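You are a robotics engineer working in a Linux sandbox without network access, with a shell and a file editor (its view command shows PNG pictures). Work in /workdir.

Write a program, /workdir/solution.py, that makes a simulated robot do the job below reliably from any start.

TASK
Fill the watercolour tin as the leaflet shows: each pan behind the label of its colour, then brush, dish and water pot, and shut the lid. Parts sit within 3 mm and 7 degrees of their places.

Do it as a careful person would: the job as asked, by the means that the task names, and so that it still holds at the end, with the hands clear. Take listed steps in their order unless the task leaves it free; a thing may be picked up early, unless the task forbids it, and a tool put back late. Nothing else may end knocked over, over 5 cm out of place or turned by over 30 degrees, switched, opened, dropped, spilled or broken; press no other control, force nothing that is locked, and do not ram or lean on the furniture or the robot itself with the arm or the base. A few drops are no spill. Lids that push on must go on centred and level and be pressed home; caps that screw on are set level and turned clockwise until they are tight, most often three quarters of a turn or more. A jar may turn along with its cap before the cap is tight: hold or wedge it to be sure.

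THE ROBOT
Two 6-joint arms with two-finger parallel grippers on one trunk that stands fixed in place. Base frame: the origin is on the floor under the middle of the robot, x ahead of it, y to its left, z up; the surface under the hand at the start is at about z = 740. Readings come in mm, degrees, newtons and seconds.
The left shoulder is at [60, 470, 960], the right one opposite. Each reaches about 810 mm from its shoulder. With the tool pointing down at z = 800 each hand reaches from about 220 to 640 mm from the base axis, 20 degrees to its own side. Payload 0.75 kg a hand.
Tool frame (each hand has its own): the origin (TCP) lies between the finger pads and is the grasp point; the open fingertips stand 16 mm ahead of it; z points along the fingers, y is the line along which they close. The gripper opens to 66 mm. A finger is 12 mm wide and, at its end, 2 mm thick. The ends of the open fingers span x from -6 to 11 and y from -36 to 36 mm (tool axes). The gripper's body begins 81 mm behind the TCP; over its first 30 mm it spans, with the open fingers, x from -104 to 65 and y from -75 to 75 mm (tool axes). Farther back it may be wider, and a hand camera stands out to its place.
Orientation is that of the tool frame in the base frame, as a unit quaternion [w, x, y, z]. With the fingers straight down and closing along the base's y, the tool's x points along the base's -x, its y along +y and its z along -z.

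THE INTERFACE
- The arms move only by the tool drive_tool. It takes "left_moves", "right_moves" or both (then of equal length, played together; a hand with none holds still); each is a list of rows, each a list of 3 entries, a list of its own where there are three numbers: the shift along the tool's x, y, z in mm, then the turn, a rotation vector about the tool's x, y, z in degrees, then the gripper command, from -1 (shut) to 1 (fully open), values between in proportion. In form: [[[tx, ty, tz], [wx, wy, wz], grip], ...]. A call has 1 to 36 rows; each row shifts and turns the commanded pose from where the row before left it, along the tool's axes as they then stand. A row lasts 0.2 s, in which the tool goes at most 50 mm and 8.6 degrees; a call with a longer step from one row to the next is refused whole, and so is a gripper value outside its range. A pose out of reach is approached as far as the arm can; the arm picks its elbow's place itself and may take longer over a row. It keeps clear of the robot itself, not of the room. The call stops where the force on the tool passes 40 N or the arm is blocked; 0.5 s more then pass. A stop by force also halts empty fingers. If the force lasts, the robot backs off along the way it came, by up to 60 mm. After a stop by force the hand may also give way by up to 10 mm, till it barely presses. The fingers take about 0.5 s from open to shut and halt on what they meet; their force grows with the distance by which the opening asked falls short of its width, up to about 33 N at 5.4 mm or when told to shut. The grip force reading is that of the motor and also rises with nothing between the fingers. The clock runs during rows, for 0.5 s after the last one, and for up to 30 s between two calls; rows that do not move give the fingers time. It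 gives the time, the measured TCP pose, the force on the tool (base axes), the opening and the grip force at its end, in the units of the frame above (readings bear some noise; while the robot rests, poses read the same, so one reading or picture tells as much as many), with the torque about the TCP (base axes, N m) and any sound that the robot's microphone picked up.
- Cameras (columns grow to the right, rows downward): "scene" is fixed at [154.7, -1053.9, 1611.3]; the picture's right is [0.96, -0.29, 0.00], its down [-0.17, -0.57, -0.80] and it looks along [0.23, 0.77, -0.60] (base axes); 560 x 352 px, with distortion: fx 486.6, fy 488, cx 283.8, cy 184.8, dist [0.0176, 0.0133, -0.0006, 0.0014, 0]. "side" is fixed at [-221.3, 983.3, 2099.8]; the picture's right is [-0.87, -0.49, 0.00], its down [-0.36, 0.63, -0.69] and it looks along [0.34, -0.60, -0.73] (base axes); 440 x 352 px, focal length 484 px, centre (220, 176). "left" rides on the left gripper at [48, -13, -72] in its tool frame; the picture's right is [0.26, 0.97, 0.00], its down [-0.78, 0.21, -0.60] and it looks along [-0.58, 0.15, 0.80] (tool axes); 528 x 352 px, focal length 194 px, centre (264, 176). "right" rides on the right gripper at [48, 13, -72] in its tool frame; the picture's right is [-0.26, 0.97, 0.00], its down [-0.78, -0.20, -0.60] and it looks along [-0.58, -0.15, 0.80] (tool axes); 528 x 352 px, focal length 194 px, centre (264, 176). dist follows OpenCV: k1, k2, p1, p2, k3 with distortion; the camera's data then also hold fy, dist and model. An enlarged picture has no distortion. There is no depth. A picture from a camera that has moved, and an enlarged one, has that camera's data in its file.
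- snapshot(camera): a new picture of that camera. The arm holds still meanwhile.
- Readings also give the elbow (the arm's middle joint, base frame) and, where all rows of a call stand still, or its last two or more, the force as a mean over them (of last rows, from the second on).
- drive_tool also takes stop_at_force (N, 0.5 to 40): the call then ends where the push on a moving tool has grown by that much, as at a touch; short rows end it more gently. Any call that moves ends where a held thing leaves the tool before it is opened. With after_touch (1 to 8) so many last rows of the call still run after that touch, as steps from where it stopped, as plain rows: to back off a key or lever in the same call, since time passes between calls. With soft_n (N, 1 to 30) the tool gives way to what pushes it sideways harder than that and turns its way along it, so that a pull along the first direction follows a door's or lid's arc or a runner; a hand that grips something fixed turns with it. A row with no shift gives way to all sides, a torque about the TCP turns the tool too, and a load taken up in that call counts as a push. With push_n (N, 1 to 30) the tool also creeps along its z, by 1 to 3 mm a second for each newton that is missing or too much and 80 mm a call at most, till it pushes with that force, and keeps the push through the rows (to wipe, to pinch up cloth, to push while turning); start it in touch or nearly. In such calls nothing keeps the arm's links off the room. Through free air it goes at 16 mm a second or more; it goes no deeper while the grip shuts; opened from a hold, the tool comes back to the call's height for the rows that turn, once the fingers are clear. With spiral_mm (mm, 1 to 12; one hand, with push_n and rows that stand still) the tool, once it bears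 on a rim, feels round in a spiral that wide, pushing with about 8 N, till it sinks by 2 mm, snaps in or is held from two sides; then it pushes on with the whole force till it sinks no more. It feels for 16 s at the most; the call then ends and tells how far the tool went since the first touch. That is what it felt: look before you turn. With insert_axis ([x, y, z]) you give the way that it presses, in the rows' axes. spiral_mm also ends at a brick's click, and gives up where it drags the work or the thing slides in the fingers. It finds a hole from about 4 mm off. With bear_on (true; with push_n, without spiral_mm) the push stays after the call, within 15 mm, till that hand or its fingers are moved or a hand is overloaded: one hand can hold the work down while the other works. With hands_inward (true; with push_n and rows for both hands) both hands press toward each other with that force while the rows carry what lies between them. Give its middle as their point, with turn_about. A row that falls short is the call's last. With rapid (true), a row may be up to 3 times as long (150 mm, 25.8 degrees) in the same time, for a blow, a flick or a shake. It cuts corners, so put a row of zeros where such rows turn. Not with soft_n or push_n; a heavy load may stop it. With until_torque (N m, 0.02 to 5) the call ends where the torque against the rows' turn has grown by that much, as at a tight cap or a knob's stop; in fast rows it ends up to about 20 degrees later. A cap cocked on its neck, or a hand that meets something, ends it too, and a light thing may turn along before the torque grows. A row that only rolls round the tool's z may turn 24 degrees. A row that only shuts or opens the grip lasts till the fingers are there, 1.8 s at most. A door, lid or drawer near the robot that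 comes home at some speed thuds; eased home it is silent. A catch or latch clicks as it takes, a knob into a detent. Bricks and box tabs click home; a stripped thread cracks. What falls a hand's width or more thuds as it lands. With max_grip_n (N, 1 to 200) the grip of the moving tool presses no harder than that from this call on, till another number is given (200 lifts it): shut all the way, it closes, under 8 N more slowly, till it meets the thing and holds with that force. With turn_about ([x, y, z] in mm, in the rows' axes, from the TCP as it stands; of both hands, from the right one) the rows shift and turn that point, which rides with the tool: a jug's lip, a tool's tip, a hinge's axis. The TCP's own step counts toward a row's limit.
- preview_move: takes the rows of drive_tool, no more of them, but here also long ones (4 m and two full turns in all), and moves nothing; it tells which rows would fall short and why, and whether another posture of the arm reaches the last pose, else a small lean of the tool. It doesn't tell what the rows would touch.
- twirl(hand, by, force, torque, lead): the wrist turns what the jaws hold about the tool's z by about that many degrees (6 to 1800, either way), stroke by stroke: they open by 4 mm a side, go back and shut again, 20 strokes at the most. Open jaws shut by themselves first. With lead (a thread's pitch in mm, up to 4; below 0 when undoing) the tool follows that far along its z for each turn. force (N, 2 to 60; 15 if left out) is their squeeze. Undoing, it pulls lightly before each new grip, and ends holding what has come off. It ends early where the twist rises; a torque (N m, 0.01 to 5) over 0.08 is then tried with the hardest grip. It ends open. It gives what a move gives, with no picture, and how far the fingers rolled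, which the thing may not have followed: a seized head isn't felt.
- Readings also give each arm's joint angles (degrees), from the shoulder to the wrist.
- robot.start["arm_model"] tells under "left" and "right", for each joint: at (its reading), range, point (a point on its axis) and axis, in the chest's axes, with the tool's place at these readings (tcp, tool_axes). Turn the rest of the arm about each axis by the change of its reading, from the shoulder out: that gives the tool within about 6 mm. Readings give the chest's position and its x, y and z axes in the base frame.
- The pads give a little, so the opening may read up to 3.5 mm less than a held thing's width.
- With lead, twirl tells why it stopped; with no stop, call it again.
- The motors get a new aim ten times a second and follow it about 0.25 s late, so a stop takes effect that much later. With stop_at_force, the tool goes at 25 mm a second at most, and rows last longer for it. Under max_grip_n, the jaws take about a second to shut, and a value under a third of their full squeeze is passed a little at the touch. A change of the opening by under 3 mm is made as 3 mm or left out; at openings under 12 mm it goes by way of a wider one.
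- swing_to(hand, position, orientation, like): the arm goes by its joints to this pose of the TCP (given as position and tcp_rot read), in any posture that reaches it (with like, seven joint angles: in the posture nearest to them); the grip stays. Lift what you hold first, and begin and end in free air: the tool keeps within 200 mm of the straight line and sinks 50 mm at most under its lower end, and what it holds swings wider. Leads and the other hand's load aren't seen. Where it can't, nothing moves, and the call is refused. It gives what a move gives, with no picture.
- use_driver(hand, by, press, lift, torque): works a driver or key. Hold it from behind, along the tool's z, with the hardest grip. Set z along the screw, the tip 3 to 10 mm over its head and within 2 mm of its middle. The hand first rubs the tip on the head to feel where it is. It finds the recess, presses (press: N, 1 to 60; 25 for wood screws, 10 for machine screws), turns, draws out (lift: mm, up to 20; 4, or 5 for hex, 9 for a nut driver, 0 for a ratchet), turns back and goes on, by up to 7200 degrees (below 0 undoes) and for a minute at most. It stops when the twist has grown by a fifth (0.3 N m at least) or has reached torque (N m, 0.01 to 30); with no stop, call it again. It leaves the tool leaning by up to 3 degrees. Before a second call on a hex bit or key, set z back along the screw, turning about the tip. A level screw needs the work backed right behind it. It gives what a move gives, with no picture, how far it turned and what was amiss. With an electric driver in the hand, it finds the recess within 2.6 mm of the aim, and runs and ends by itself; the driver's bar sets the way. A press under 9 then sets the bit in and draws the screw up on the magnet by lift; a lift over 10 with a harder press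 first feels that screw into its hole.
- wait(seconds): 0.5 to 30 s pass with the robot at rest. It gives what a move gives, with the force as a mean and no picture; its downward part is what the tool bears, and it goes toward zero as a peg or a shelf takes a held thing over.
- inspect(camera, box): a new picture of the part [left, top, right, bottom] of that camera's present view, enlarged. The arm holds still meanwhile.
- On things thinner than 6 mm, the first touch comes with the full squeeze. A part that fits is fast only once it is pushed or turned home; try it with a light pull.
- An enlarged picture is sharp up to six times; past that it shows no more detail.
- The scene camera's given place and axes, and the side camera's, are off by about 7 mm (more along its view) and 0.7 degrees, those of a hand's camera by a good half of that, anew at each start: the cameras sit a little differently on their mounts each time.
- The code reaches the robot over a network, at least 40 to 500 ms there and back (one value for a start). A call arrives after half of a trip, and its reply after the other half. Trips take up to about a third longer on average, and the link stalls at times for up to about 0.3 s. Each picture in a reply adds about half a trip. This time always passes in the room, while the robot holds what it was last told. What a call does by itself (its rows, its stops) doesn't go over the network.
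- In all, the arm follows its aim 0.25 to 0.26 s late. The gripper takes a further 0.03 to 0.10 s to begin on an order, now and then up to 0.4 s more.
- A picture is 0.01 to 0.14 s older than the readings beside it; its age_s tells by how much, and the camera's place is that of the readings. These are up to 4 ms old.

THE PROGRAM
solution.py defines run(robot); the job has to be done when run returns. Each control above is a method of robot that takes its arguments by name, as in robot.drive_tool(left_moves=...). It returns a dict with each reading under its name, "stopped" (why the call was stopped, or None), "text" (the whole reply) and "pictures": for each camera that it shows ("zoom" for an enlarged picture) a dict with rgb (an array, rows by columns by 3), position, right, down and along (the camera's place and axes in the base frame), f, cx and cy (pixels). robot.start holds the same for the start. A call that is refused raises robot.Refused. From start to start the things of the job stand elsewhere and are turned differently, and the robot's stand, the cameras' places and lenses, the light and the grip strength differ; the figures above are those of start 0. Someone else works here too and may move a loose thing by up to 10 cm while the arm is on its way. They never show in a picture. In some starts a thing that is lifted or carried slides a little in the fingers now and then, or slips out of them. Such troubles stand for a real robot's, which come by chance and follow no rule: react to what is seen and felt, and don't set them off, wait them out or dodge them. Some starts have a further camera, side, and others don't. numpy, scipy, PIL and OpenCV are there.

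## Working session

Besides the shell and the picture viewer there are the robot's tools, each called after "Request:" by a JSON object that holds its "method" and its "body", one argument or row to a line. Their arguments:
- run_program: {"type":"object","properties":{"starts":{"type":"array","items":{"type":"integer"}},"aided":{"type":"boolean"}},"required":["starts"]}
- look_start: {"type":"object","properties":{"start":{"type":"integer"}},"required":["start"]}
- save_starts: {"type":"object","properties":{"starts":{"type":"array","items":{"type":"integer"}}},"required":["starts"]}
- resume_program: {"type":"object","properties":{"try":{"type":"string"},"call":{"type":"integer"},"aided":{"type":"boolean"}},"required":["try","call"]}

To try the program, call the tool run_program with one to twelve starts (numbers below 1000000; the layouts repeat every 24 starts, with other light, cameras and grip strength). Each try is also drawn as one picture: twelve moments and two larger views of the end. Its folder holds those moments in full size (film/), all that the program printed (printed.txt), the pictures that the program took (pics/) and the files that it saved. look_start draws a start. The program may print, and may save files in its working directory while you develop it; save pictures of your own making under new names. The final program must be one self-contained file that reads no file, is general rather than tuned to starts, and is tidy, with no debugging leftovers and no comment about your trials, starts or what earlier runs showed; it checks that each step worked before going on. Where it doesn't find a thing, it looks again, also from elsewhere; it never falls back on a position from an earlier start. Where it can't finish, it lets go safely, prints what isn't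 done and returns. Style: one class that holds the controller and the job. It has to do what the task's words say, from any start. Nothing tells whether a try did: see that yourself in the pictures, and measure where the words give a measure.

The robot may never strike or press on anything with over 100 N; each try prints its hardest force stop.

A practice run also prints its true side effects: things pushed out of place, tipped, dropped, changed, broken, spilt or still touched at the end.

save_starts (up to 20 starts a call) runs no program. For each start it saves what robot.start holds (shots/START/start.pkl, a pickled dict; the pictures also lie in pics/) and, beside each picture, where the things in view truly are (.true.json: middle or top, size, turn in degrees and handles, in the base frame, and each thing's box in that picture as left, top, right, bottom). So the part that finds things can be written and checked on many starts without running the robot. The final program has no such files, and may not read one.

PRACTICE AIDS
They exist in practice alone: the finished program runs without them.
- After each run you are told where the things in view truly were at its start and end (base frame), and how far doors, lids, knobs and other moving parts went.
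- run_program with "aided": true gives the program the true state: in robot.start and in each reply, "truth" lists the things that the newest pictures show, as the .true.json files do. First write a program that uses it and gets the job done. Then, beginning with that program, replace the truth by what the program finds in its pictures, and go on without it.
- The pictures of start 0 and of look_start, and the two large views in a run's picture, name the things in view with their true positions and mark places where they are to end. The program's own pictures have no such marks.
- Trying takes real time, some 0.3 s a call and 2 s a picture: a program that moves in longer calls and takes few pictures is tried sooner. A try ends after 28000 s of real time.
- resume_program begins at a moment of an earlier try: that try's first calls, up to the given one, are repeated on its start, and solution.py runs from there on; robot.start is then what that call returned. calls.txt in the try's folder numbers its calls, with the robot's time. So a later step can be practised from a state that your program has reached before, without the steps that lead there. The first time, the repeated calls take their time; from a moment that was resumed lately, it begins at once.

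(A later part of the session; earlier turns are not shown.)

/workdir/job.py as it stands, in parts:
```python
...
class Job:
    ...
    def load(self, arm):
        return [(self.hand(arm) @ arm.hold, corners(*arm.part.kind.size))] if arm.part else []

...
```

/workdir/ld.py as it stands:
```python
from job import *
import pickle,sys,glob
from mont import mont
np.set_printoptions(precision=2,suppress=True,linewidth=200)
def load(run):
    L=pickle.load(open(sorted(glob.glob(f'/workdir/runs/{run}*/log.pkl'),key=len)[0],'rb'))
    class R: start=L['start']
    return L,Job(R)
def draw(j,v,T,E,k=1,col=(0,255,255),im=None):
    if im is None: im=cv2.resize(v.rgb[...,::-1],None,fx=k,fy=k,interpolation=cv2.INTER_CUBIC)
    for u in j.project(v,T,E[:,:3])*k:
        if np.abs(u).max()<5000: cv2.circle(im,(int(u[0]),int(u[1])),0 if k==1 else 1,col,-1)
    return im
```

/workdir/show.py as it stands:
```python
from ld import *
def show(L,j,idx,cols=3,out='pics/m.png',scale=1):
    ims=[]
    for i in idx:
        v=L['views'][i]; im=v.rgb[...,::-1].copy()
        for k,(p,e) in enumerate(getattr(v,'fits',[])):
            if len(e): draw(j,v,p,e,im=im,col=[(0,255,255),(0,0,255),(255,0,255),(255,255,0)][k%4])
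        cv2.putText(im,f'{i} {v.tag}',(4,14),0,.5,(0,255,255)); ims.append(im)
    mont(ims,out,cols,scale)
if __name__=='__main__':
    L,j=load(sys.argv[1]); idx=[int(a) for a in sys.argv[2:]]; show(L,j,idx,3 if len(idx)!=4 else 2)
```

Request:
{"method": "run_program", "body": {
  "starts": [4,5,6,8,13,16],
  "aided": true
}}

```text
start 4: the program ran to its end; ended at 913 s after 557 calls; force stops 0; side effects: none; picture: runs/033_start4/film.png
truly, at the start (base frame, mm): watercolour tin middle [435.0, -159.0, 747.0], turned -88.0 degrees; teal refill pan middle [317.0, 168.0, 756.0], turned -55.0 degrees; red refill pan middle [312.0, 84.0, 756.0], turned -103.0 degrees; white refill pan middle [392.0, 152.0, 756.0], turned -103.0 degrees; yellow refill pan middle [373.0, 70.0, 756.0], turned -103.0 degrees; brown refill pan middle [452.0, 137.0, 756.0], turned -103.0 degrees; pink refill pan middle [433.0, 56.0, 756.0], turned -103.0 degrees; blue refill pan middle [527.0, 131.0, 756.0], turned -53.0 degrees; orange refill pan middle [493.0, 42.0, 756.0], turned -103.0 degrees; green refill pan middle [391.0, -366.0, 756.0], turned -93.0 degrees; purple refill pan middle [386.0, -449.0, 756.0], turned -93.0 degrees; travel brush middle [574.0, -412.0, 760.0], turned -2.0 degrees; small blue dish middle [479.0, -370.0, 756.0], turned -93.0 degrees; little water pot middle [461.0, -438.0, 758.0], turned -100.0 degrees; pan board middle [412.0, 104.0, 744.0], turned -103.0 degrees; brush board middle [481.0, -412.0, 749.0], turned -93.0 degrees
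truly, at the end (base frame, mm): watercolour tin middle [437.0, -157.0, 747.0], turned -88.0 degrees; teal refill pan middle [434.0, -106.0, 751.0], turned 92.0 degrees; red refill pan middle [391.0, -158.0, 751.0], turned -88.0 degrees; white refill pan middle [439.0, -258.0, 751.0], turned -88.0 degrees; yellow refill pan middle [388.0, -57.0, 751.0], turned -88.0 degrees; brown refill pan middle [437.0, -208.0, 751.0], turned -89.0 degrees; pink refill pan middle [392.0, -209.0, 751.0], turned -88.0 degrees; blue refill pan middle [432.0, -55.0, 751.0], turned -88.0 degrees; orange refill pan middle [389.0, -107.0, 751.0], turned -88.0 degrees; green refill pan middle [436.0, -157.0, 751.0], turned -88.0 degrees; purple refill pan middle [394.0, -259.0, 751.0], turned -88.0 degrees; travel brush middle [487.0, -95.0, 753.0], turned 2.0 degrees; small blue dish middle [490.0, -197.0, 751.0], turned -88.0 degrees; little water pot middle [492.0, -254.0, 753.0], turned -99.0 degrees; folded yellow t-shirt middle [431.0, 411.0, 792.0], turned -90.0 degrees; folded yellow t-shirt middle [437.0, 405.0, 771.0], turned -89.0 degrees
truly, parts that move: watercolour tin lid turns from 0 (shut) to 135 (open) degrees: 135 at the start, -0 to 135 on the way, -0 at the end
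teal: it is not where it was
Done.
real 587s cpu 95s

start 5: the program ran to its end; ended at 1733 s after 796 calls; force stops 1, the hardest at 40 N; side effects: none; picture: runs/033_start5/film.png
truly, at the start (base frame, mm): watercolour tin middle [496.0, -10.0, 747.0], turned -85.0 degrees; teal refill pan middle [314.0, 281.0, 756.0], turned -77.0 degrees; red refill pan middle [334.0, 199.0, 756.0], turned -77.0 degrees; white refill pan middle [365.0, 312.0, 756.0], turned 3.0 degrees; yellow refill pan middle [394.0, 214.0, 756.0], turned -77.0 degrees; brown refill pan middle [435.0, 310.0, 756.0], turned -77.0 degrees; pink refill pan middle [454.0, 228.0, 756.0], turned -77.0 degrees; blue refill pan middle [495.0, 324.0, 756.0], turned -77.0 degrees; orange refill pan middle [515.0, 243.0, 756.0], turned -77.0 degrees; green refill pan middle [354.0, -222.0, 756.0], turned -176.0 degrees; purple refill pan middle [371.0, -321.0, 756.0], turned -90.0 degrees; travel brush middle [557.0, -273.0, 760.0], turned 1.0 degrees; small blue dish middle [458.0, -237.0, 756.0], turned -90.0 degrees; little water pot middle [459.0, -321.0, 758.0], turned -90.0 degrees; pan board middle [415.0, 262.0, 744.0], turned -77.0 degrees; brush board middle [464.0, -279.0, 749.0], turned -90.0 degrees
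truly, at the end (base frame, mm): watercolour tin middle [449.0, -14.0, 747.0], turned -74.0 degrees; teal refill pan middle [433.0, 34.0, 751.0], turned -74.0 degrees; red refill pan middle [405.0, -27.0, 751.0], turned -74.0 degrees; white refill pan middle [476.0, -112.0, 751.0], turned -74.0 degrees; yellow refill pan middle [376.0, 70.0, 751.0], turned -74.0 degrees; brown refill pan middle [462.0, -63.0, 751.0], turned -74.0 degrees; pink refill pan middle [418.0, -76.0, 751.0], turned -74.0 degrees; blue refill pan middle [419.0, 83.0, 751.0], turned -74.0 degrees; orange refill pan middle [390.0, 21.0, 751.0], turned 106.0 degrees; green refill pan middle [447.0, -14.0, 751.0], turned -74.0 degrees; purple refill pan middle [432.0, -124.0, 751.0], turned -73.0 degrees; travel brush middle [482.0, 54.0, 753.0], turned 16.0 degrees; small blue dish middle [510.0, -40.0, 751.0], turned -74.0 degrees; little water pot middle [527.0, -94.0, 753.0], turned -104.0 degrees; folded yellow t-shirt middle [431.0, 561.0, 792.0], turned -90.0 degrees; folded yellow t-shirt middle [437.0, 555.0, 771.0], turned -89.0 degrees
truly, parts that move: watercolour tin lid turns from 0 (shut) to 135 (open) degrees: 135 at the start, -0 to 135 on the way, -0 at the end
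brush: the left arm was stopped: stopped in row 5 (left hand): the force on the tool passed its limit at 40 N (the readings are from after the stop); the commanded pose is now the measured one
brush: it is not where it was
brush: it is not to be seen
brush: it is not to be seen
brush: it is not properly in the fingers
brush: it is not properly in the fingers
Done.
real 1040s cpu 292s

start 6: the program ran to its end; ended at 886 s after 585 calls; force stops 0; side effects: none; picture: runs/033_start6/film.png
truly, at the start (base frame, mm): watercolour tin middle [485.0, 0.0, 747.0], turned -105.0 degrees; teal refill pan middle [317.0, 314.0, 756.0], turned -90.0 degrees; red refill pan middle [318.0, 230.0, 756.0], turned -90.0 degrees; white refill pan middle [379.0, 314.0, 756.0], turned -90.0 degrees; yellow refill pan middle [380.0, 230.0, 756.0], turned -90.0 degrees; brown refill pan middle [441.0, 314.0, 756.0], turned -90.0 degrees; pink refill pan middle [442.0, 230.0, 756.0], turned -90.0 degrees; blue refill pan middle [503.0, 314.0, 756.0], turned -90.0 degrees; orange refill pan middle [500.0, 214.0, 756.0], turned 132.0 degrees; green refill pan middle [351.0, -228.0, 756.0], turned -86.0 degrees; purple refill pan middle [356.0, -312.0, 756.0], turned -86.0 degrees; travel brush middle [539.0, -254.0, 760.0], turned 5.0 degrees; small blue dish middle [457.0, -240.0, 756.0], turned 157.0 degrees; little water pot middle [444.0, -307.0, 758.0], turned -86.0 degrees; pan board middle [411.0, 272.0, 744.0], turned -90.0 degrees; brush board middle [446.0, -265.0, 749.0], turned -86.0 degrees
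truly, at the end (base frame, mm): watercolour tin middle [510.0, -52.0, 747.0], turned -115.0 degrees; teal refill pan middle [530.0, -5.0, 751.0], turned -115.0 degrees; red refill pan middle [467.0, -33.0, 751.0], turned -115.0 degrees; white refill pan middle [466.0, -144.0, 751.0], turned -115.0 degrees; yellow refill pan middle [510.0, 59.0, 751.0], turned -115.0 degrees; brown refill pan middle [486.0, -98.0, 751.0], turned -115.0 degrees; pink refill pan middle [446.0, -79.0, 751.0], turned -115.0 degrees; blue refill pan middle [551.0, 41.0, 751.0], turned -115.0 degrees; orange refill pan middle [489.0, 14.0, 751.0], turned 65.0 degrees; green refill pan middle [508.0, -52.0, 751.0], turned -115.0 degrees; purple refill pan middle [425.0, -125.0, 751.0], turned -115.0 degrees; travel brush middle [581.0, -23.0, 753.0], turned -18.0 degrees; small blue dish middle [539.0, -113.0, 751.0], turned -115.0 degrees; little water pot middle [514.0, -165.0, 753.0], turned -141.0 degrees; folded yellow t-shirt middle [431.0, 561.0, 792.0], turned -90.0 degrees; folded yellow t-shirt middle [437.0, 555.0, 771.0], turned -89.0 degrees
truly, parts that move: watercolour tin lid turns from 0 (shut) to 135 (open) degrees: 135 at the start, -0 to 135 on the way, -0 at the end
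Done.
real 565s cpu 88s

start 8: the program ran to its end; ended at 824 s after 546 calls; force stops 0; side effects: none; picture: runs/033_start8/film.png
truly, at the start (base frame, mm): watercolour tin middle [446.0, -154.0, 747.0], turned -84.0 degrees; teal refill pan middle [329.0, 164.0, 756.0], turned -85.0 degrees; red refill pan middle [337.0, 80.0, 756.0], turned -85.0 degrees; white refill pan middle [391.0, 170.0, 756.0], turned -85.0 degrees; yellow refill pan middle [399.0, 86.0, 756.0], turned -85.0 degrees; brown refill pan middle [456.0, 190.0, 756.0], turned 27.0 degrees; pink refill pan middle [461.0, 92.0, 756.0], turned -85.0 degrees; blue refill pan middle [514.0, 182.0, 756.0], turned -85.0 degrees; orange refill pan middle [522.0, 98.0, 756.0], turned -85.0 degrees; green refill pan middle [330.0, -382.0, 756.0], turned -85.0 degrees; purple refill pan middle [338.0, -465.0, 756.0], turned -85.0 degrees; travel brush middle [519.0, -401.0, 760.0], turned 6.0 degrees; small blue dish middle [435.0, -387.0, 756.0], turned 141.0 degrees; little water pot middle [438.0, -468.0, 758.0], turned 139.0 degrees; brush board middle [427.0, -415.0, 749.0], turned -85.0 degrees; pan board middle [426.0, 131.0, 744.0], turned -85.0 degrees
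truly, at the end (base frame, mm): watercolour tin middle [448.0, -153.0, 747.0], turned -84.0 degrees; teal refill pan middle [441.0, -102.0, 751.0], turned 96.0 degrees; red refill pan middle [402.0, -158.0, 751.0], turned -84.0 degrees; white refill pan middle [458.0, -253.0, 751.0], turned -84.0 degrees; yellow refill pan middle [391.0, -57.0, 751.0], turned -84.0 degrees; brown refill pan middle [452.0, -204.0, 751.0], turned 97.0 degrees; pink refill pan middle [407.0, -208.0, 751.0], turned -84.0 degrees; blue refill pan middle [436.0, -52.0, 751.0], turned -84.0 degrees; orange refill pan middle [396.0, -107.0, 751.0], turned -84.0 degrees; green refill pan middle [447.0, -153.0, 751.0], turned -84.0 degrees; purple refill pan middle [412.0, -259.0, 751.0], turned 97.0 degrees; travel brush middle [493.0, -87.0, 753.0], turned 6.0 degrees; small blue dish middle [504.0, -188.0, 751.0], turned -84.0 degrees; little water pot middle [510.0, -246.0, 753.0], turned 145.0 degrees; folded yellow t-shirt middle [431.0, 411.0, 792.0], turned -90.0 degrees; folded yellow t-shirt middle [437.0, 405.0, 771.0], turned -89.0 degrees
truly, parts that move: watercolour tin lid turns from 0 (shut) to 135 (open) degrees: 135 at the start, -0 to 135 on the way, -0 at the end
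Done.
real 541s cpu 77s

start 13: the program ran to its end; ended at 1241 s after 607 calls; force stops 0; side effects: none; picture: runs/033_start13/film.png
truly, at the start (base frame, mm): watercolour tin middle [465.0, -99.0, 747.0], turned -113.0 degrees; teal refill pan middle [338.0, 205.0, 756.0], turned -91.0 degrees; red refill pan middle [336.0, 121.0, 756.0], turned -91.0 degrees; white refill pan middle [401.0, 220.0, 756.0], turned -153.0 degrees; yellow refill pan middle [388.0, 125.0, 756.0], turned -12.0 degrees; brown refill pan middle [461.0, 202.0, 756.0], turned -91.0 degrees; pink refill pan middle [459.0, 118.0, 756.0], turned -91.0 degrees; blue refill pan middle [523.0, 200.0, 756.0], turned -91.0 degrees; orange refill pan middle [521.0, 116.0, 756.0], turned -91.0 degrees; green refill pan middle [337.0, -319.0, 756.0], turned -94.0 degrees; purple refill pan middle [312.0, -408.0, 756.0], turned 161.0 degrees; travel brush middle [520.0, -368.0, 760.0], turned -3.0 degrees; small blue dish middle [408.0, -341.0, 756.0], turned 79.0 degrees; little water pot middle [419.0, -408.0, 758.0], turned -94.0 degrees; pan board middle [429.0, 161.0, 744.0], turned -91.0 degrees; brush board middle [427.0, -367.0, 749.0], turned -94.0 degrees
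truly, at the end (base frame, mm): watercolour tin middle [468.0, -93.0, 747.0], turned -113.0 degrees; teal refill pan middle [486.0, -46.0, 751.0], turned -113.0 degrees; red refill pan middle [425.0, -75.0, 751.0], turned -113.0 degrees; white refill pan middle [427.0, -186.0, 751.0], turned -113.0 degrees; yellow refill pan middle [464.0, 19.0, 751.0], turned -113.0 degrees; brown refill pan middle [446.0, -139.0, 751.0], turned -113.0 degrees; pink refill pan middle [405.0, -121.0, 751.0], turned -113.0 degrees; blue refill pan middle [506.0, 1.0, 751.0], turned -113.0 degrees; orange refill pan middle [445.0, -28.0, 751.0], turned -113.0 degrees; green refill pan middle [467.0, -92.0, 751.0], turned -113.0 degrees; purple refill pan middle [385.0, -168.0, 751.0], turned -113.0 degrees; travel brush middle [539.0, -57.0, 753.0], turned -23.0 degrees; small blue dish middle [498.0, -152.0, 751.0], turned -113.0 degrees; little water pot middle [477.0, -204.0, 753.0], turned -117.0 degrees; folded yellow t-shirt middle [431.0, 461.0, 792.0], turned -90.0 degrees; folded yellow t-shirt middle [437.0, 455.0, 771.0], turned -89.0 degrees
truly, parts that move: watercolour tin lid turns from 0 (shut) to 135 (open) degrees: 135 at the start, -0 to 135 on the way, -0 at the end
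brown: it is not where it was
Done.
real 665s cpu 91s

start 16: the program ran to its end; ended at 1070 s after 581 calls; force stops 0; side effects: none; picture: runs/033_start16/film.png
truly, at the start (base frame, mm): watercolour tin middle [489.0, 6.0, 747.0], turned -74.0 degrees; teal refill pan middle [314.0, 312.0, 756.0], turned -81.0 degrees; red refill pan middle [313.0, 240.0, 756.0], turned -45.0 degrees; white refill pan middle [375.0, 322.0, 756.0], turned -81.0 degrees; yellow refill pan middle [388.0, 239.0, 756.0], turned -81.0 degrees; brown refill pan middle [436.0, 332.0, 756.0], turned -81.0 degrees; pink refill pan middle [449.0, 249.0, 756.0], turned -81.0 degrees; blue refill pan middle [511.0, 357.0, 756.0], turned 136.0 degrees; orange refill pan middle [524.0, 249.0, 756.0], turned 81.0 degrees; green refill pan middle [373.0, -219.0, 756.0], turned -91.0 degrees; purple refill pan middle [369.0, -290.0, 756.0], turned 121.0 degrees; travel brush middle [558.0, -260.0, 760.0], turned 0.0 degrees; small blue dish middle [461.0, -221.0, 756.0], turned -91.0 degrees; little water pot middle [459.0, -305.0, 758.0], turned -91.0 degrees; pan board middle [412.0, 285.0, 744.0], turned -81.0 degrees; brush board middle [465.0, -263.0, 749.0], turned -91.0 degrees
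truly, at the end (base frame, mm): watercolour tin middle [498.0, 55.0, 747.0], turned -65.0 degrees; teal refill pan middle [475.0, 100.0, 751.0], turned -65.0 degrees; red refill pan middle [455.0, 35.0, 751.0], turned -65.0 degrees; white refill pan middle [539.0, -38.0, 751.0], turned -65.0 degrees; yellow refill pan middle [412.0, 127.0, 751.0], turned -65.0 degrees; brown refill pan middle [517.0, 8.0, 751.0], turned -65.0 degrees; pink refill pan middle [477.0, -11.0, 751.0], turned -65.0 degrees; blue refill pan middle [453.0, 146.0, 751.0], turned 115.0 degrees; orange refill pan middle [434.0, 81.0, 751.0], turned -65.0 degrees; green refill pan middle [496.0, 54.0, 751.0], turned -65.0 degrees; purple refill pan middle [498.0, -57.0, 751.0], turned 115.0 degrees; travel brush middle [520.0, 128.0, 753.0], turned 25.0 degrees; small blue dish middle [562.0, 38.0, 751.0], turned -65.0 degrees; little water pot middle [586.0, -13.0, 753.0], turned -95.0 degrees; folded yellow t-shirt middle [431.0, 561.0, 792.0], turned -90.0 degrees; folded yellow t-shirt middle [437.0, 555.0, 771.0], turned -89.0 degrees
truly, parts that move: watercolour tin lid turns from 0 (shut) to 135 (open) degrees: 135 at the start, -0 to 135 on the way, -0 at the end
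green: it is not where it was
Done.
real 634s cpu 91s
```

```bash
cd /workdir && grep -n -m1 "INSTALL brush" runs/033_start5/trace.txt; awk '/INSTALL brush/{f=1} f' runs/033_start5/trace.txt | grep -v "scan" | head -48 | cut -c1-190; echo; awk '/INSTALL brush/{f=1} f' runs/033_start6/trace.txt | grep -E "lower|brush|SURVEY" | cut -c1-260
```

```text
267:[386 v121 667s] INSTALL brush
[386 v121 667s] INSTALL brush
[386 v121 667s]  plan 0 200 None False 0.4s
[386 v121 667s]  plan 18 38.2 ('right', 0, 0) False 0.3s
[388 v122 671s]   part confirm 118 1.0 0.27 [0.2 0.4 1.8] [ 0.   0.  -0.1] z766.8
[389 v122 675s]   ease fetch z773.3 [-0.3  0.1 -0.5] [-7.4, -3.6, -1.1] 
[390 v123 675s]   part confirm 124 1.0 0.26 [ 0.3 -0.2 -0.3] [-0.  -0.  -0.1] z766.5
[391 v123 678s]   ease fetch z758.0 [0.  0.4 0.7] [-2.9, -1.5, -0.9] 
[394 v124 681s]   part fetch 70 0.96 0.19 [0. 0. 0.] [-0. -0.  0.] z793.9
[396 v125 686s]   part see_both 66 0.89 0.18 [ 0.1 -0.   0. ] [ 0.  0. -0.] z789.6
[397 v126 686s]   tin see_both OK 172 0.89 0.31 [ 0.4  0.3 -0.8] [ 0.  -0.2  0.1] z750.2 tilt0.0
[399 v126 692s]   ease set_down z741.7 [0.2 2.6 3.3] [5.8, 10.7, 3.0] 
[403 v127 697s]   part confirm 129 0.98 0.36 [0.2 0.2 1.6] [ 0.   0.  -0.2] z753.6
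[403 v127 697s] INSTALL brush
[403 v127 697s]  plan 0 26.4 ('left', 8, 180) True 0.4s
[406 v128 707s]   part confirm 82 0.84 0.29 [-0.1 -1.   1.2] [-0.   0.   0.6] z754.8
[407 v128 711s]   ease fetch z762.0 [ 0.7 -0.1  0.3] [-4.3, 5.2, 0.0] 
[408 v129 711s]   part confirm 88 0.77 0.27 [-0.3 -0.2 -0.1] [-0.   0.   0.1] z754.7
[409 v129 714s]   ease fetch z746.9 [ 0.3 -0.1 -0.3] [-0.9, 0.1, -0.1] 
[412 v130 718s]   part fetch 41 0.65 0.17 [-0.  0.  0.] [-0.  0. -0.] z782.0
[412 v130 718s]   part see_hold 43 0.67 0.18 [-0.  -0.  -0.1] [0.  0.5 0. ] z781.9
[412 v130 718s]   part see_hold 43 0.66 0.07 [-0.  -0.  -0.1] [0.  0.5 0. ] z781.9
[414 v131 721s]   part see_both 19 0.31 0.17 [-0.  0.  0.] [-0.  0. -0.] z795.5
[414 v131 721s]   part see_hold 36 0.56 0.18 [-0.4  0.   1.1] [-0.   0.1 -0. ] z796.5
[414 v131 721s]   part see_hold 30 0.39 0.08 [0.4 0.  1.1] [-0.   1.6 -0. ] z796.6
[415 v132 721s]   tin see_both OK 209 0.9 0.34 [-0.1 -1.4 -0.5] [-0.  0.  0.] z749.7 tilt0.0
[417 v132 727s]   ease insert z764.6 [0.7 0.1 2.8] [-2.0, 2.8, 0.6] 
[418 v133 727s]   part see_both 35 0.57 0.16 [-0. -0. -0.] [ 0. -0.  0.] z775.0
[418 v133 727s]   part see_hold 51 0.81 0.16 [ 0.  -0.1 -1.4] [0.  0.4 0.1] z773.7
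[418 v133 727s]   part see_hold 8 0.11 0.08 [-0.4  0.   1.3] [-0.   3.  -0.1] z776.3
[419 v134 727s]   tin see_both OK 75 0.76 0.24 [-0.7 -0.2  0.5] [-0.1 -0.1 -0.1] z750.0 tilt0.1
[427 v134 738s]   lower 1.1 (-0.6 -0.8 -1.4|-3) (-0.3 -0.1 -0.6|-3) (-0.2 0.9 -0.9|2) (-0.5 -1.3 -0.2|2) (0.6 -2.5 1.4|6) (0.7 -2.4 3.7|9) (0.6 -2.4 4.6|4)
[431 v135 743s]   tin verify FAIL 35 0.13 0.06  z750.8 tilt0.3
[432 v135 746s] TROUBLE the left arm was stopped: stopped in row 5 (left hand): the force on the tool passed its limit at 40 N (the readings are from after the stop); the commanded pose is n
[434 v135 748s] INSTALL brush
[434 v135 748s]  plan 0 40.7 ('left', 22, -176) True 0.2s
[434 v135 748s]  plan 16 40.7 ('left', 22, -176) True 0.2s
[436 v136 751s]   part confirm 0 0.0 0.01 [ 0. -0. -0.] [-0.  0. -0.] z759.3
[436 v136 751s]   part confirm 64 0.72 0.04 [  4.7 -23.3   5.5] [-0.   3.4 10.5] z756.4
[437 v136 755s]   ease fetch z765.0 [-0.2  1.4 -4.7] [4.6, -3.2, -1.5] 
[438 v137 755s]   part confirm 40 0.31 0.04 [0.  2.7 0. ] [ 0.   0.  -0.2] z757.4
[438 v137 755s]   part confirm 24 0.33 0.14 [  0.6 -33.1   4. ] [-0.   0.2 -0.2] z748.8
[438 v137 755s] TROUBLE it is not where it was 23.9
[440 v137 759s] INSTALL brush
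[495 v158 956s] TROUBLE it is not to be seen 66.0
[497 v158 962s] INSTALL brush
[553 v179 1159s] TROUBLE it is not to be seen 66.0
[555 v179 1164s] INSTALL brush
[586 v190 1276s]  plan 0 52.0 ('left', 18, 177) True 0.1s

[393 v122 573s] INSTALL brush
[410 v128 599s] INSTALL brush
[433 v135 632s]   lower 1.9 (0.9 1.2 -0.6|-3) (-1.8 0.6 -2.5|2) (-0.8 0.1 -0.0|3) (0.1 -0.3 0.1|3) (0.6 -0.9 2.2|5) (0.7 -1.0 4.5|7)
[437 v136 637s]  HOME brush [ 0.8 -0.   1.4] [ 0.  -0.4 -0.2] TRUE [548.0, 44.0, 753.0] tilt 90 off [2.7 0.9] dyaw 0.0 tin [483.0, 1.0] -104.0
[479 v149 698s]   lower 2.9 (0.4 0.1 -0.3|-3) (-1.5 -1.0 -3.7|2) (-1.0 -0.5 -0.4|2) (1.1 1.2 2.6|3) (0.4 0.3 1.0|3) (0.1 0.3 0.4|4) (0.2 0.4 2.8|6) (0.5 0.8 5.3|7)
[507 v157 732s]   lower -0.5 (0.9 0.5 2.3|2) (-0.1 0.2 -0.3|1) (1.2 1.4 1.7|2) (-0.0 0.4 -0.4|2) (-0.7 -0.2 0.1|2) (-0.7 -0.4 0.1|3) (0.1 0.4 2.1|5) (0.6 0.8 3.0|13)
[514 v160 741s] SURVEY right [482.5  -5.4 748.5] -103.1 lid 135 TRUE [483.0, 1.0, 747.0] -104.0 135.0
[529 v172 757s]  HOME brush [ 2.8 -0.4  1.2] [-0.   0.4  0.1] TRUE [548.0, 44.0, 753.0] tilt 90 off [2.7 0.9] dyaw 0.0 tin [483.0, 1.0] -104.0
[535 v176 766s] SURVEY left [480.6  -5.9 748.9] -103.3 lid 135 TRUE [483.0, 1.0, 747.0] -104.0 135.0
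[538 v177 776s] SURVEY right [482.6  -6.  748.3] -103.2 lid 135 TRUE [483.0, 1.0, 747.0] -104.0 135.0
[545 v178 798s] SURVEY right [483.3  -5.7 748.3] -103.2 lid 66 TRUE [483.0, 1.0, 747.0] -104.0 65.6
[559 v179 826s] SURVEY left [509.2 -59.  749. ] -114.1 lid 66 TRUE [509.0, -52.0, 747.0] -115.0 42.6
[562 v180 836s] SURVEY right [509.  -58.6 750.3] -113.9 lid 42.6 TRUE [509.0, -52.0, 747.0] -115.0 42.6
[569 v181 858s] SURVEY right [508.7 -57.9 750.3] -113.6 lid 35.0 TRUE [509.0, -52.0, 747.0] -115.0 35.3
[584 v183 882s] SURVEY right [508.8 -58.8 750.3] -113.6 lid 0.4 TRUE [510.0, -52.0, 747.0] -115.0 -0.0
```

```bash
cd /workdir && python3 - <<'EOF'
from show import *
L,j=load('033_start5'); show(L,j,[133,134,135,136,137,138],3)
for i in (133,134,135,136,137,138,150,190): t=L['views'][i].truth; print(i,L['views'][i].call,t['tin']['centre'],t['tin']['yaw'],t['brush']['centre'],t['brush']['yaw'])
for n in range(426,434): k,kw,r=L['log'][n]; print(n+1,k,len(kw.get('left_moves',[])),r.get('left_position'),r.get('left_contact_force'),r.get('left_opening'))
EOF
awk '/INSTALL brush/{f=1} f' runs/033_start5/trace.txt | grep -v "scan" | sed -n '48,200p' | grep -E "TROUBLE|confirm|plan|HOME brush|lower" | head -24 | cut -c1-150;  awk '/CLOSE/{f=1} f' runs/033_start6/trace.txt | grep -E "ease|PRESS" | cut -c1-120
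```

```text
133 418 [496.0, -11.0, 747.0] -85.0 [544.0, 53.0, 767.0] 3.0
134 419 [496.0, -11.0, 747.0] -85.0 [544.0, 53.0, 767.0] 3.0
135 431 [468.0, -7.0, 747.0] -83.0 [513.0, 57.0, 753.0] 7.0
136 436 [448.0, -14.0, 747.0] -74.0 [482.0, 56.0, 753.0] 16.0
137 438 [448.0, -14.0, 747.0] -74.0 [482.0, 56.0, 753.0] 16.0
138 442 [448.0, -14.0, 747.0] -74.0 [482.0, 56.0, 753.0] 16.0
150 473 [448.0, -14.0, 747.0] -74.0 [482.0, 56.0, 753.0] 16.0
190 586 [448.0, -14.0, 747.0] -74.0 [482.0, 56.0, 753.0] 16.0
427 drive_tool 1 [541.4, 62.2, 766.2] [-1.9, 2.0, -1.2] 10.4
428 drive_tool 3 [543.4, 62.8, 767.8] [-1.3, 3.1, 0.4] 20.5
429 drive_tool 6 [539.5, 65.5, 768.0] [2.2, -2.0, -5.6] 20.8
430 drive_tool 5 [536.3, 68.9, 775.0] [9.0, -9.2, -6.4] 65.8
431 inspect 0 None None None
432 drive_tool 15 [505.0, 70.8, 776.3] [-7.1, 3.7, 3.5] 65.8
433 swing_to 0 [504.9, 70.5, 776.1] [-2.8, 1.9, 5.1] 65.5
434 drive_tool 6 [503.2, 70.2, 804.5] [8.8, -9.0, -0.8] 65.5
[586 v190 1276s]  plan 0 52.0 ('left', 18, 177) True 0.1s
[586 v190 1276s]  plan 16 55.6 ('left', 21, 177) True 0.1s
[588 v191 1283s]   part confirm 87 0.98 0.25 [ 4.8  4.3 -0.2] [ 0.  -0.   0.8] z764.8
[590 v192 1286s]   part confirm 56 0.82 0.17 [ 0.  -0.7 -0.3] [-0.   0.  -0.4] z764.5
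[592 v192 1292s] TROUBLE it is not properly in the fingers 0.0
[621 v202 1386s]  plan 0 58.6 ('left', 18, 177) True 0.1s
[621 v202 1386s]  plan 16 56.3 ('left', 13, 179) True 0.1s
[623 v203 1393s]   part confirm 87 0.91 0.26 [7.  6.2 0.2] [0.  0.  0.3] z765.2
[625 v204 1397s]   part confirm 60 0.65 0.21 [ 0.  -0.5 -0.2] [-0.  0. -0.] z765.1
[627 v204 1402s] TROUBLE it is not properly in the fingers 0.0
[654 v214 1484s]  plan 0 48.7 ('left', 13, 179) True 0.1s
[654 v214 1484s]  plan 16 50.6 ('left', 13, 179) True 0.1s
[656 v215 1490s]   part confirm 101 0.96 0.27 [ 5.1  7.2 -2.5] [0.  0.  0.3] z762.5
[658 v216 1494s]   part confirm 66 0.88 0.18 [-0.  -0.  -0.1] [-0.   0.  -0.1] z762.4
[680 v224 1529s]   lower 1.5 (0.4 -0.2 0.5|2) (-0.3 0.4 -0.6|2) (1.2 -1.6 -0.1|2) (1.3 -1.8 2.2|3) (1.5 -2.0 4.5|11)
[684 v225 1535s]  HOME brush [ 2.7 -0.4  1.5] [-0.  -0.5 -0.1] TRUE [482.0, 54.0, 753.0] tilt 90 off [ 4.1 -0.4] dyaw 0.0 tin [448.0, -14.0] -74.0
[684 v225 1535s]  plan 0 26.2 ('right', 15, 90) True 0.1s
[687 v226 1544s]   part confirm 96 1.0 0.4 [5.1 1.8 0.6] [0.  0.  2.6] z762.6
[689 v227 1548s]   part confirm 96 1.0 0.4 [-0.  -0.1  0.2] [0.1 0.  0.1] z762.8
[709 v232 1576s]   lower 1.0 (-2.5 -1.0 -5.0|-3) (0.2 -0.1 1.2|2) (0.8 0.3 1.3|1) (-0.3 0.3 0.3|1) (-0.1 0.6 0.2|2) (1.2 0.9 0.9|9) (1.2 0.9 3.4|8) (1
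[713 v233 1581s]  plan 0 10.9 ('right', 8, -150) True 0.1s
[715 v234 1586s]   part confirm 96 1.0 0.4 [-0.4  0.3  0.8] [ 0. -0. -0.] z766.8
[717 v235 1589s]   part confirm 93 0.97 0.4 [0.1 0.1 0.2] [ 0. -0. -0.] z767.0
[736 v240 1616s]   lower 0.0 (1.2 0.8 2.4|-2) (-1.8 -1.1 -5.4|2) (0.2 0.9 -0.0|2) (0.3 0.4 -1.3|2) (-0.1 0.4 1.4|2) (0.6 0.3 2.0|4) (1.1 0.9 3.5|11)
[545 v178 798s] PRESS
[549 v178 815s]   ease press_lid z776.0 [ 2.3 -1.   0.9] [1.8, -0.9, 2.8] 
[550 v178 816s]   ease press_lid z773.0 [ 1.6 -1.   1.5] [0.5, -0.9, 1.7] 
[551 v178 816s]   ease press_lid z770.0 [ 0.4  0.7 -0.7] [-2.3, 1.8, 2.5] 
[552 v178 817s]   ease press_lid z767.0 [ 1.6 -0.4  0.9] [-6.3, 6.0, 3.6] 
[553 v178 818s]   ease press_lid z764.0 [ 1.7 -0.3  1.2] [-1.0, 1.5, 2.7] 
[554 v178 819s]   ease press_lid z761.0 [ 1.1 -0.2  0. ] [-7.0, 5.9, 3.4] 
[555 v178 820s]   ease press_lid z758.0 [ 1.2 -0.9  0.5] [2.0, -1.0, 2.3] 
[556 v178 821s]   ease press_lid z755.0 [0.5 0.2 0. ] [-0.3, 0.2, 2.8] 
[557 v178 823s] PRESSED True
[569 v181 858s] PRESS
[572 v181 867s]   ease press_lid z777.5 [0.9 0.5 1.1] [1.8, 1.5, 1.6] 
[573 v181 868s]   ease press_lid z774.5 [0.6 0.2 1.2] [0.8, 1.0, 3.0] 
[574 v181 868s]   ease press_lid z771.5 [0.8 0.3 1.7] [1.5, 0.5, 3.3] 
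[575 v181 869s]   ease press_lid z768.5 [ 0.2 -0.2  1.6] [2.0, 1.1, 4.8] 
[576 v181 870s]   ease press_lid z765.5 [0.4 0.  4.6] [-8.5, -9.7, 6.5] 
[577 v181 871s]   ease press_lid z762.5 [0.8 0.4 7.6] [-3.5, -4.3, 11.7] 
[578 v181 872s]   ease press_lid z759.5 [ 1.6  1.4 10.6] [-2.8, -3.5, 14.4] 
[579 v181 872s]   ease press_lid z756.5 [ 1.9  1.8 13.9] [-5.3, -6.5, 15.9] 
[580 v181 874s] PRESSED True
```

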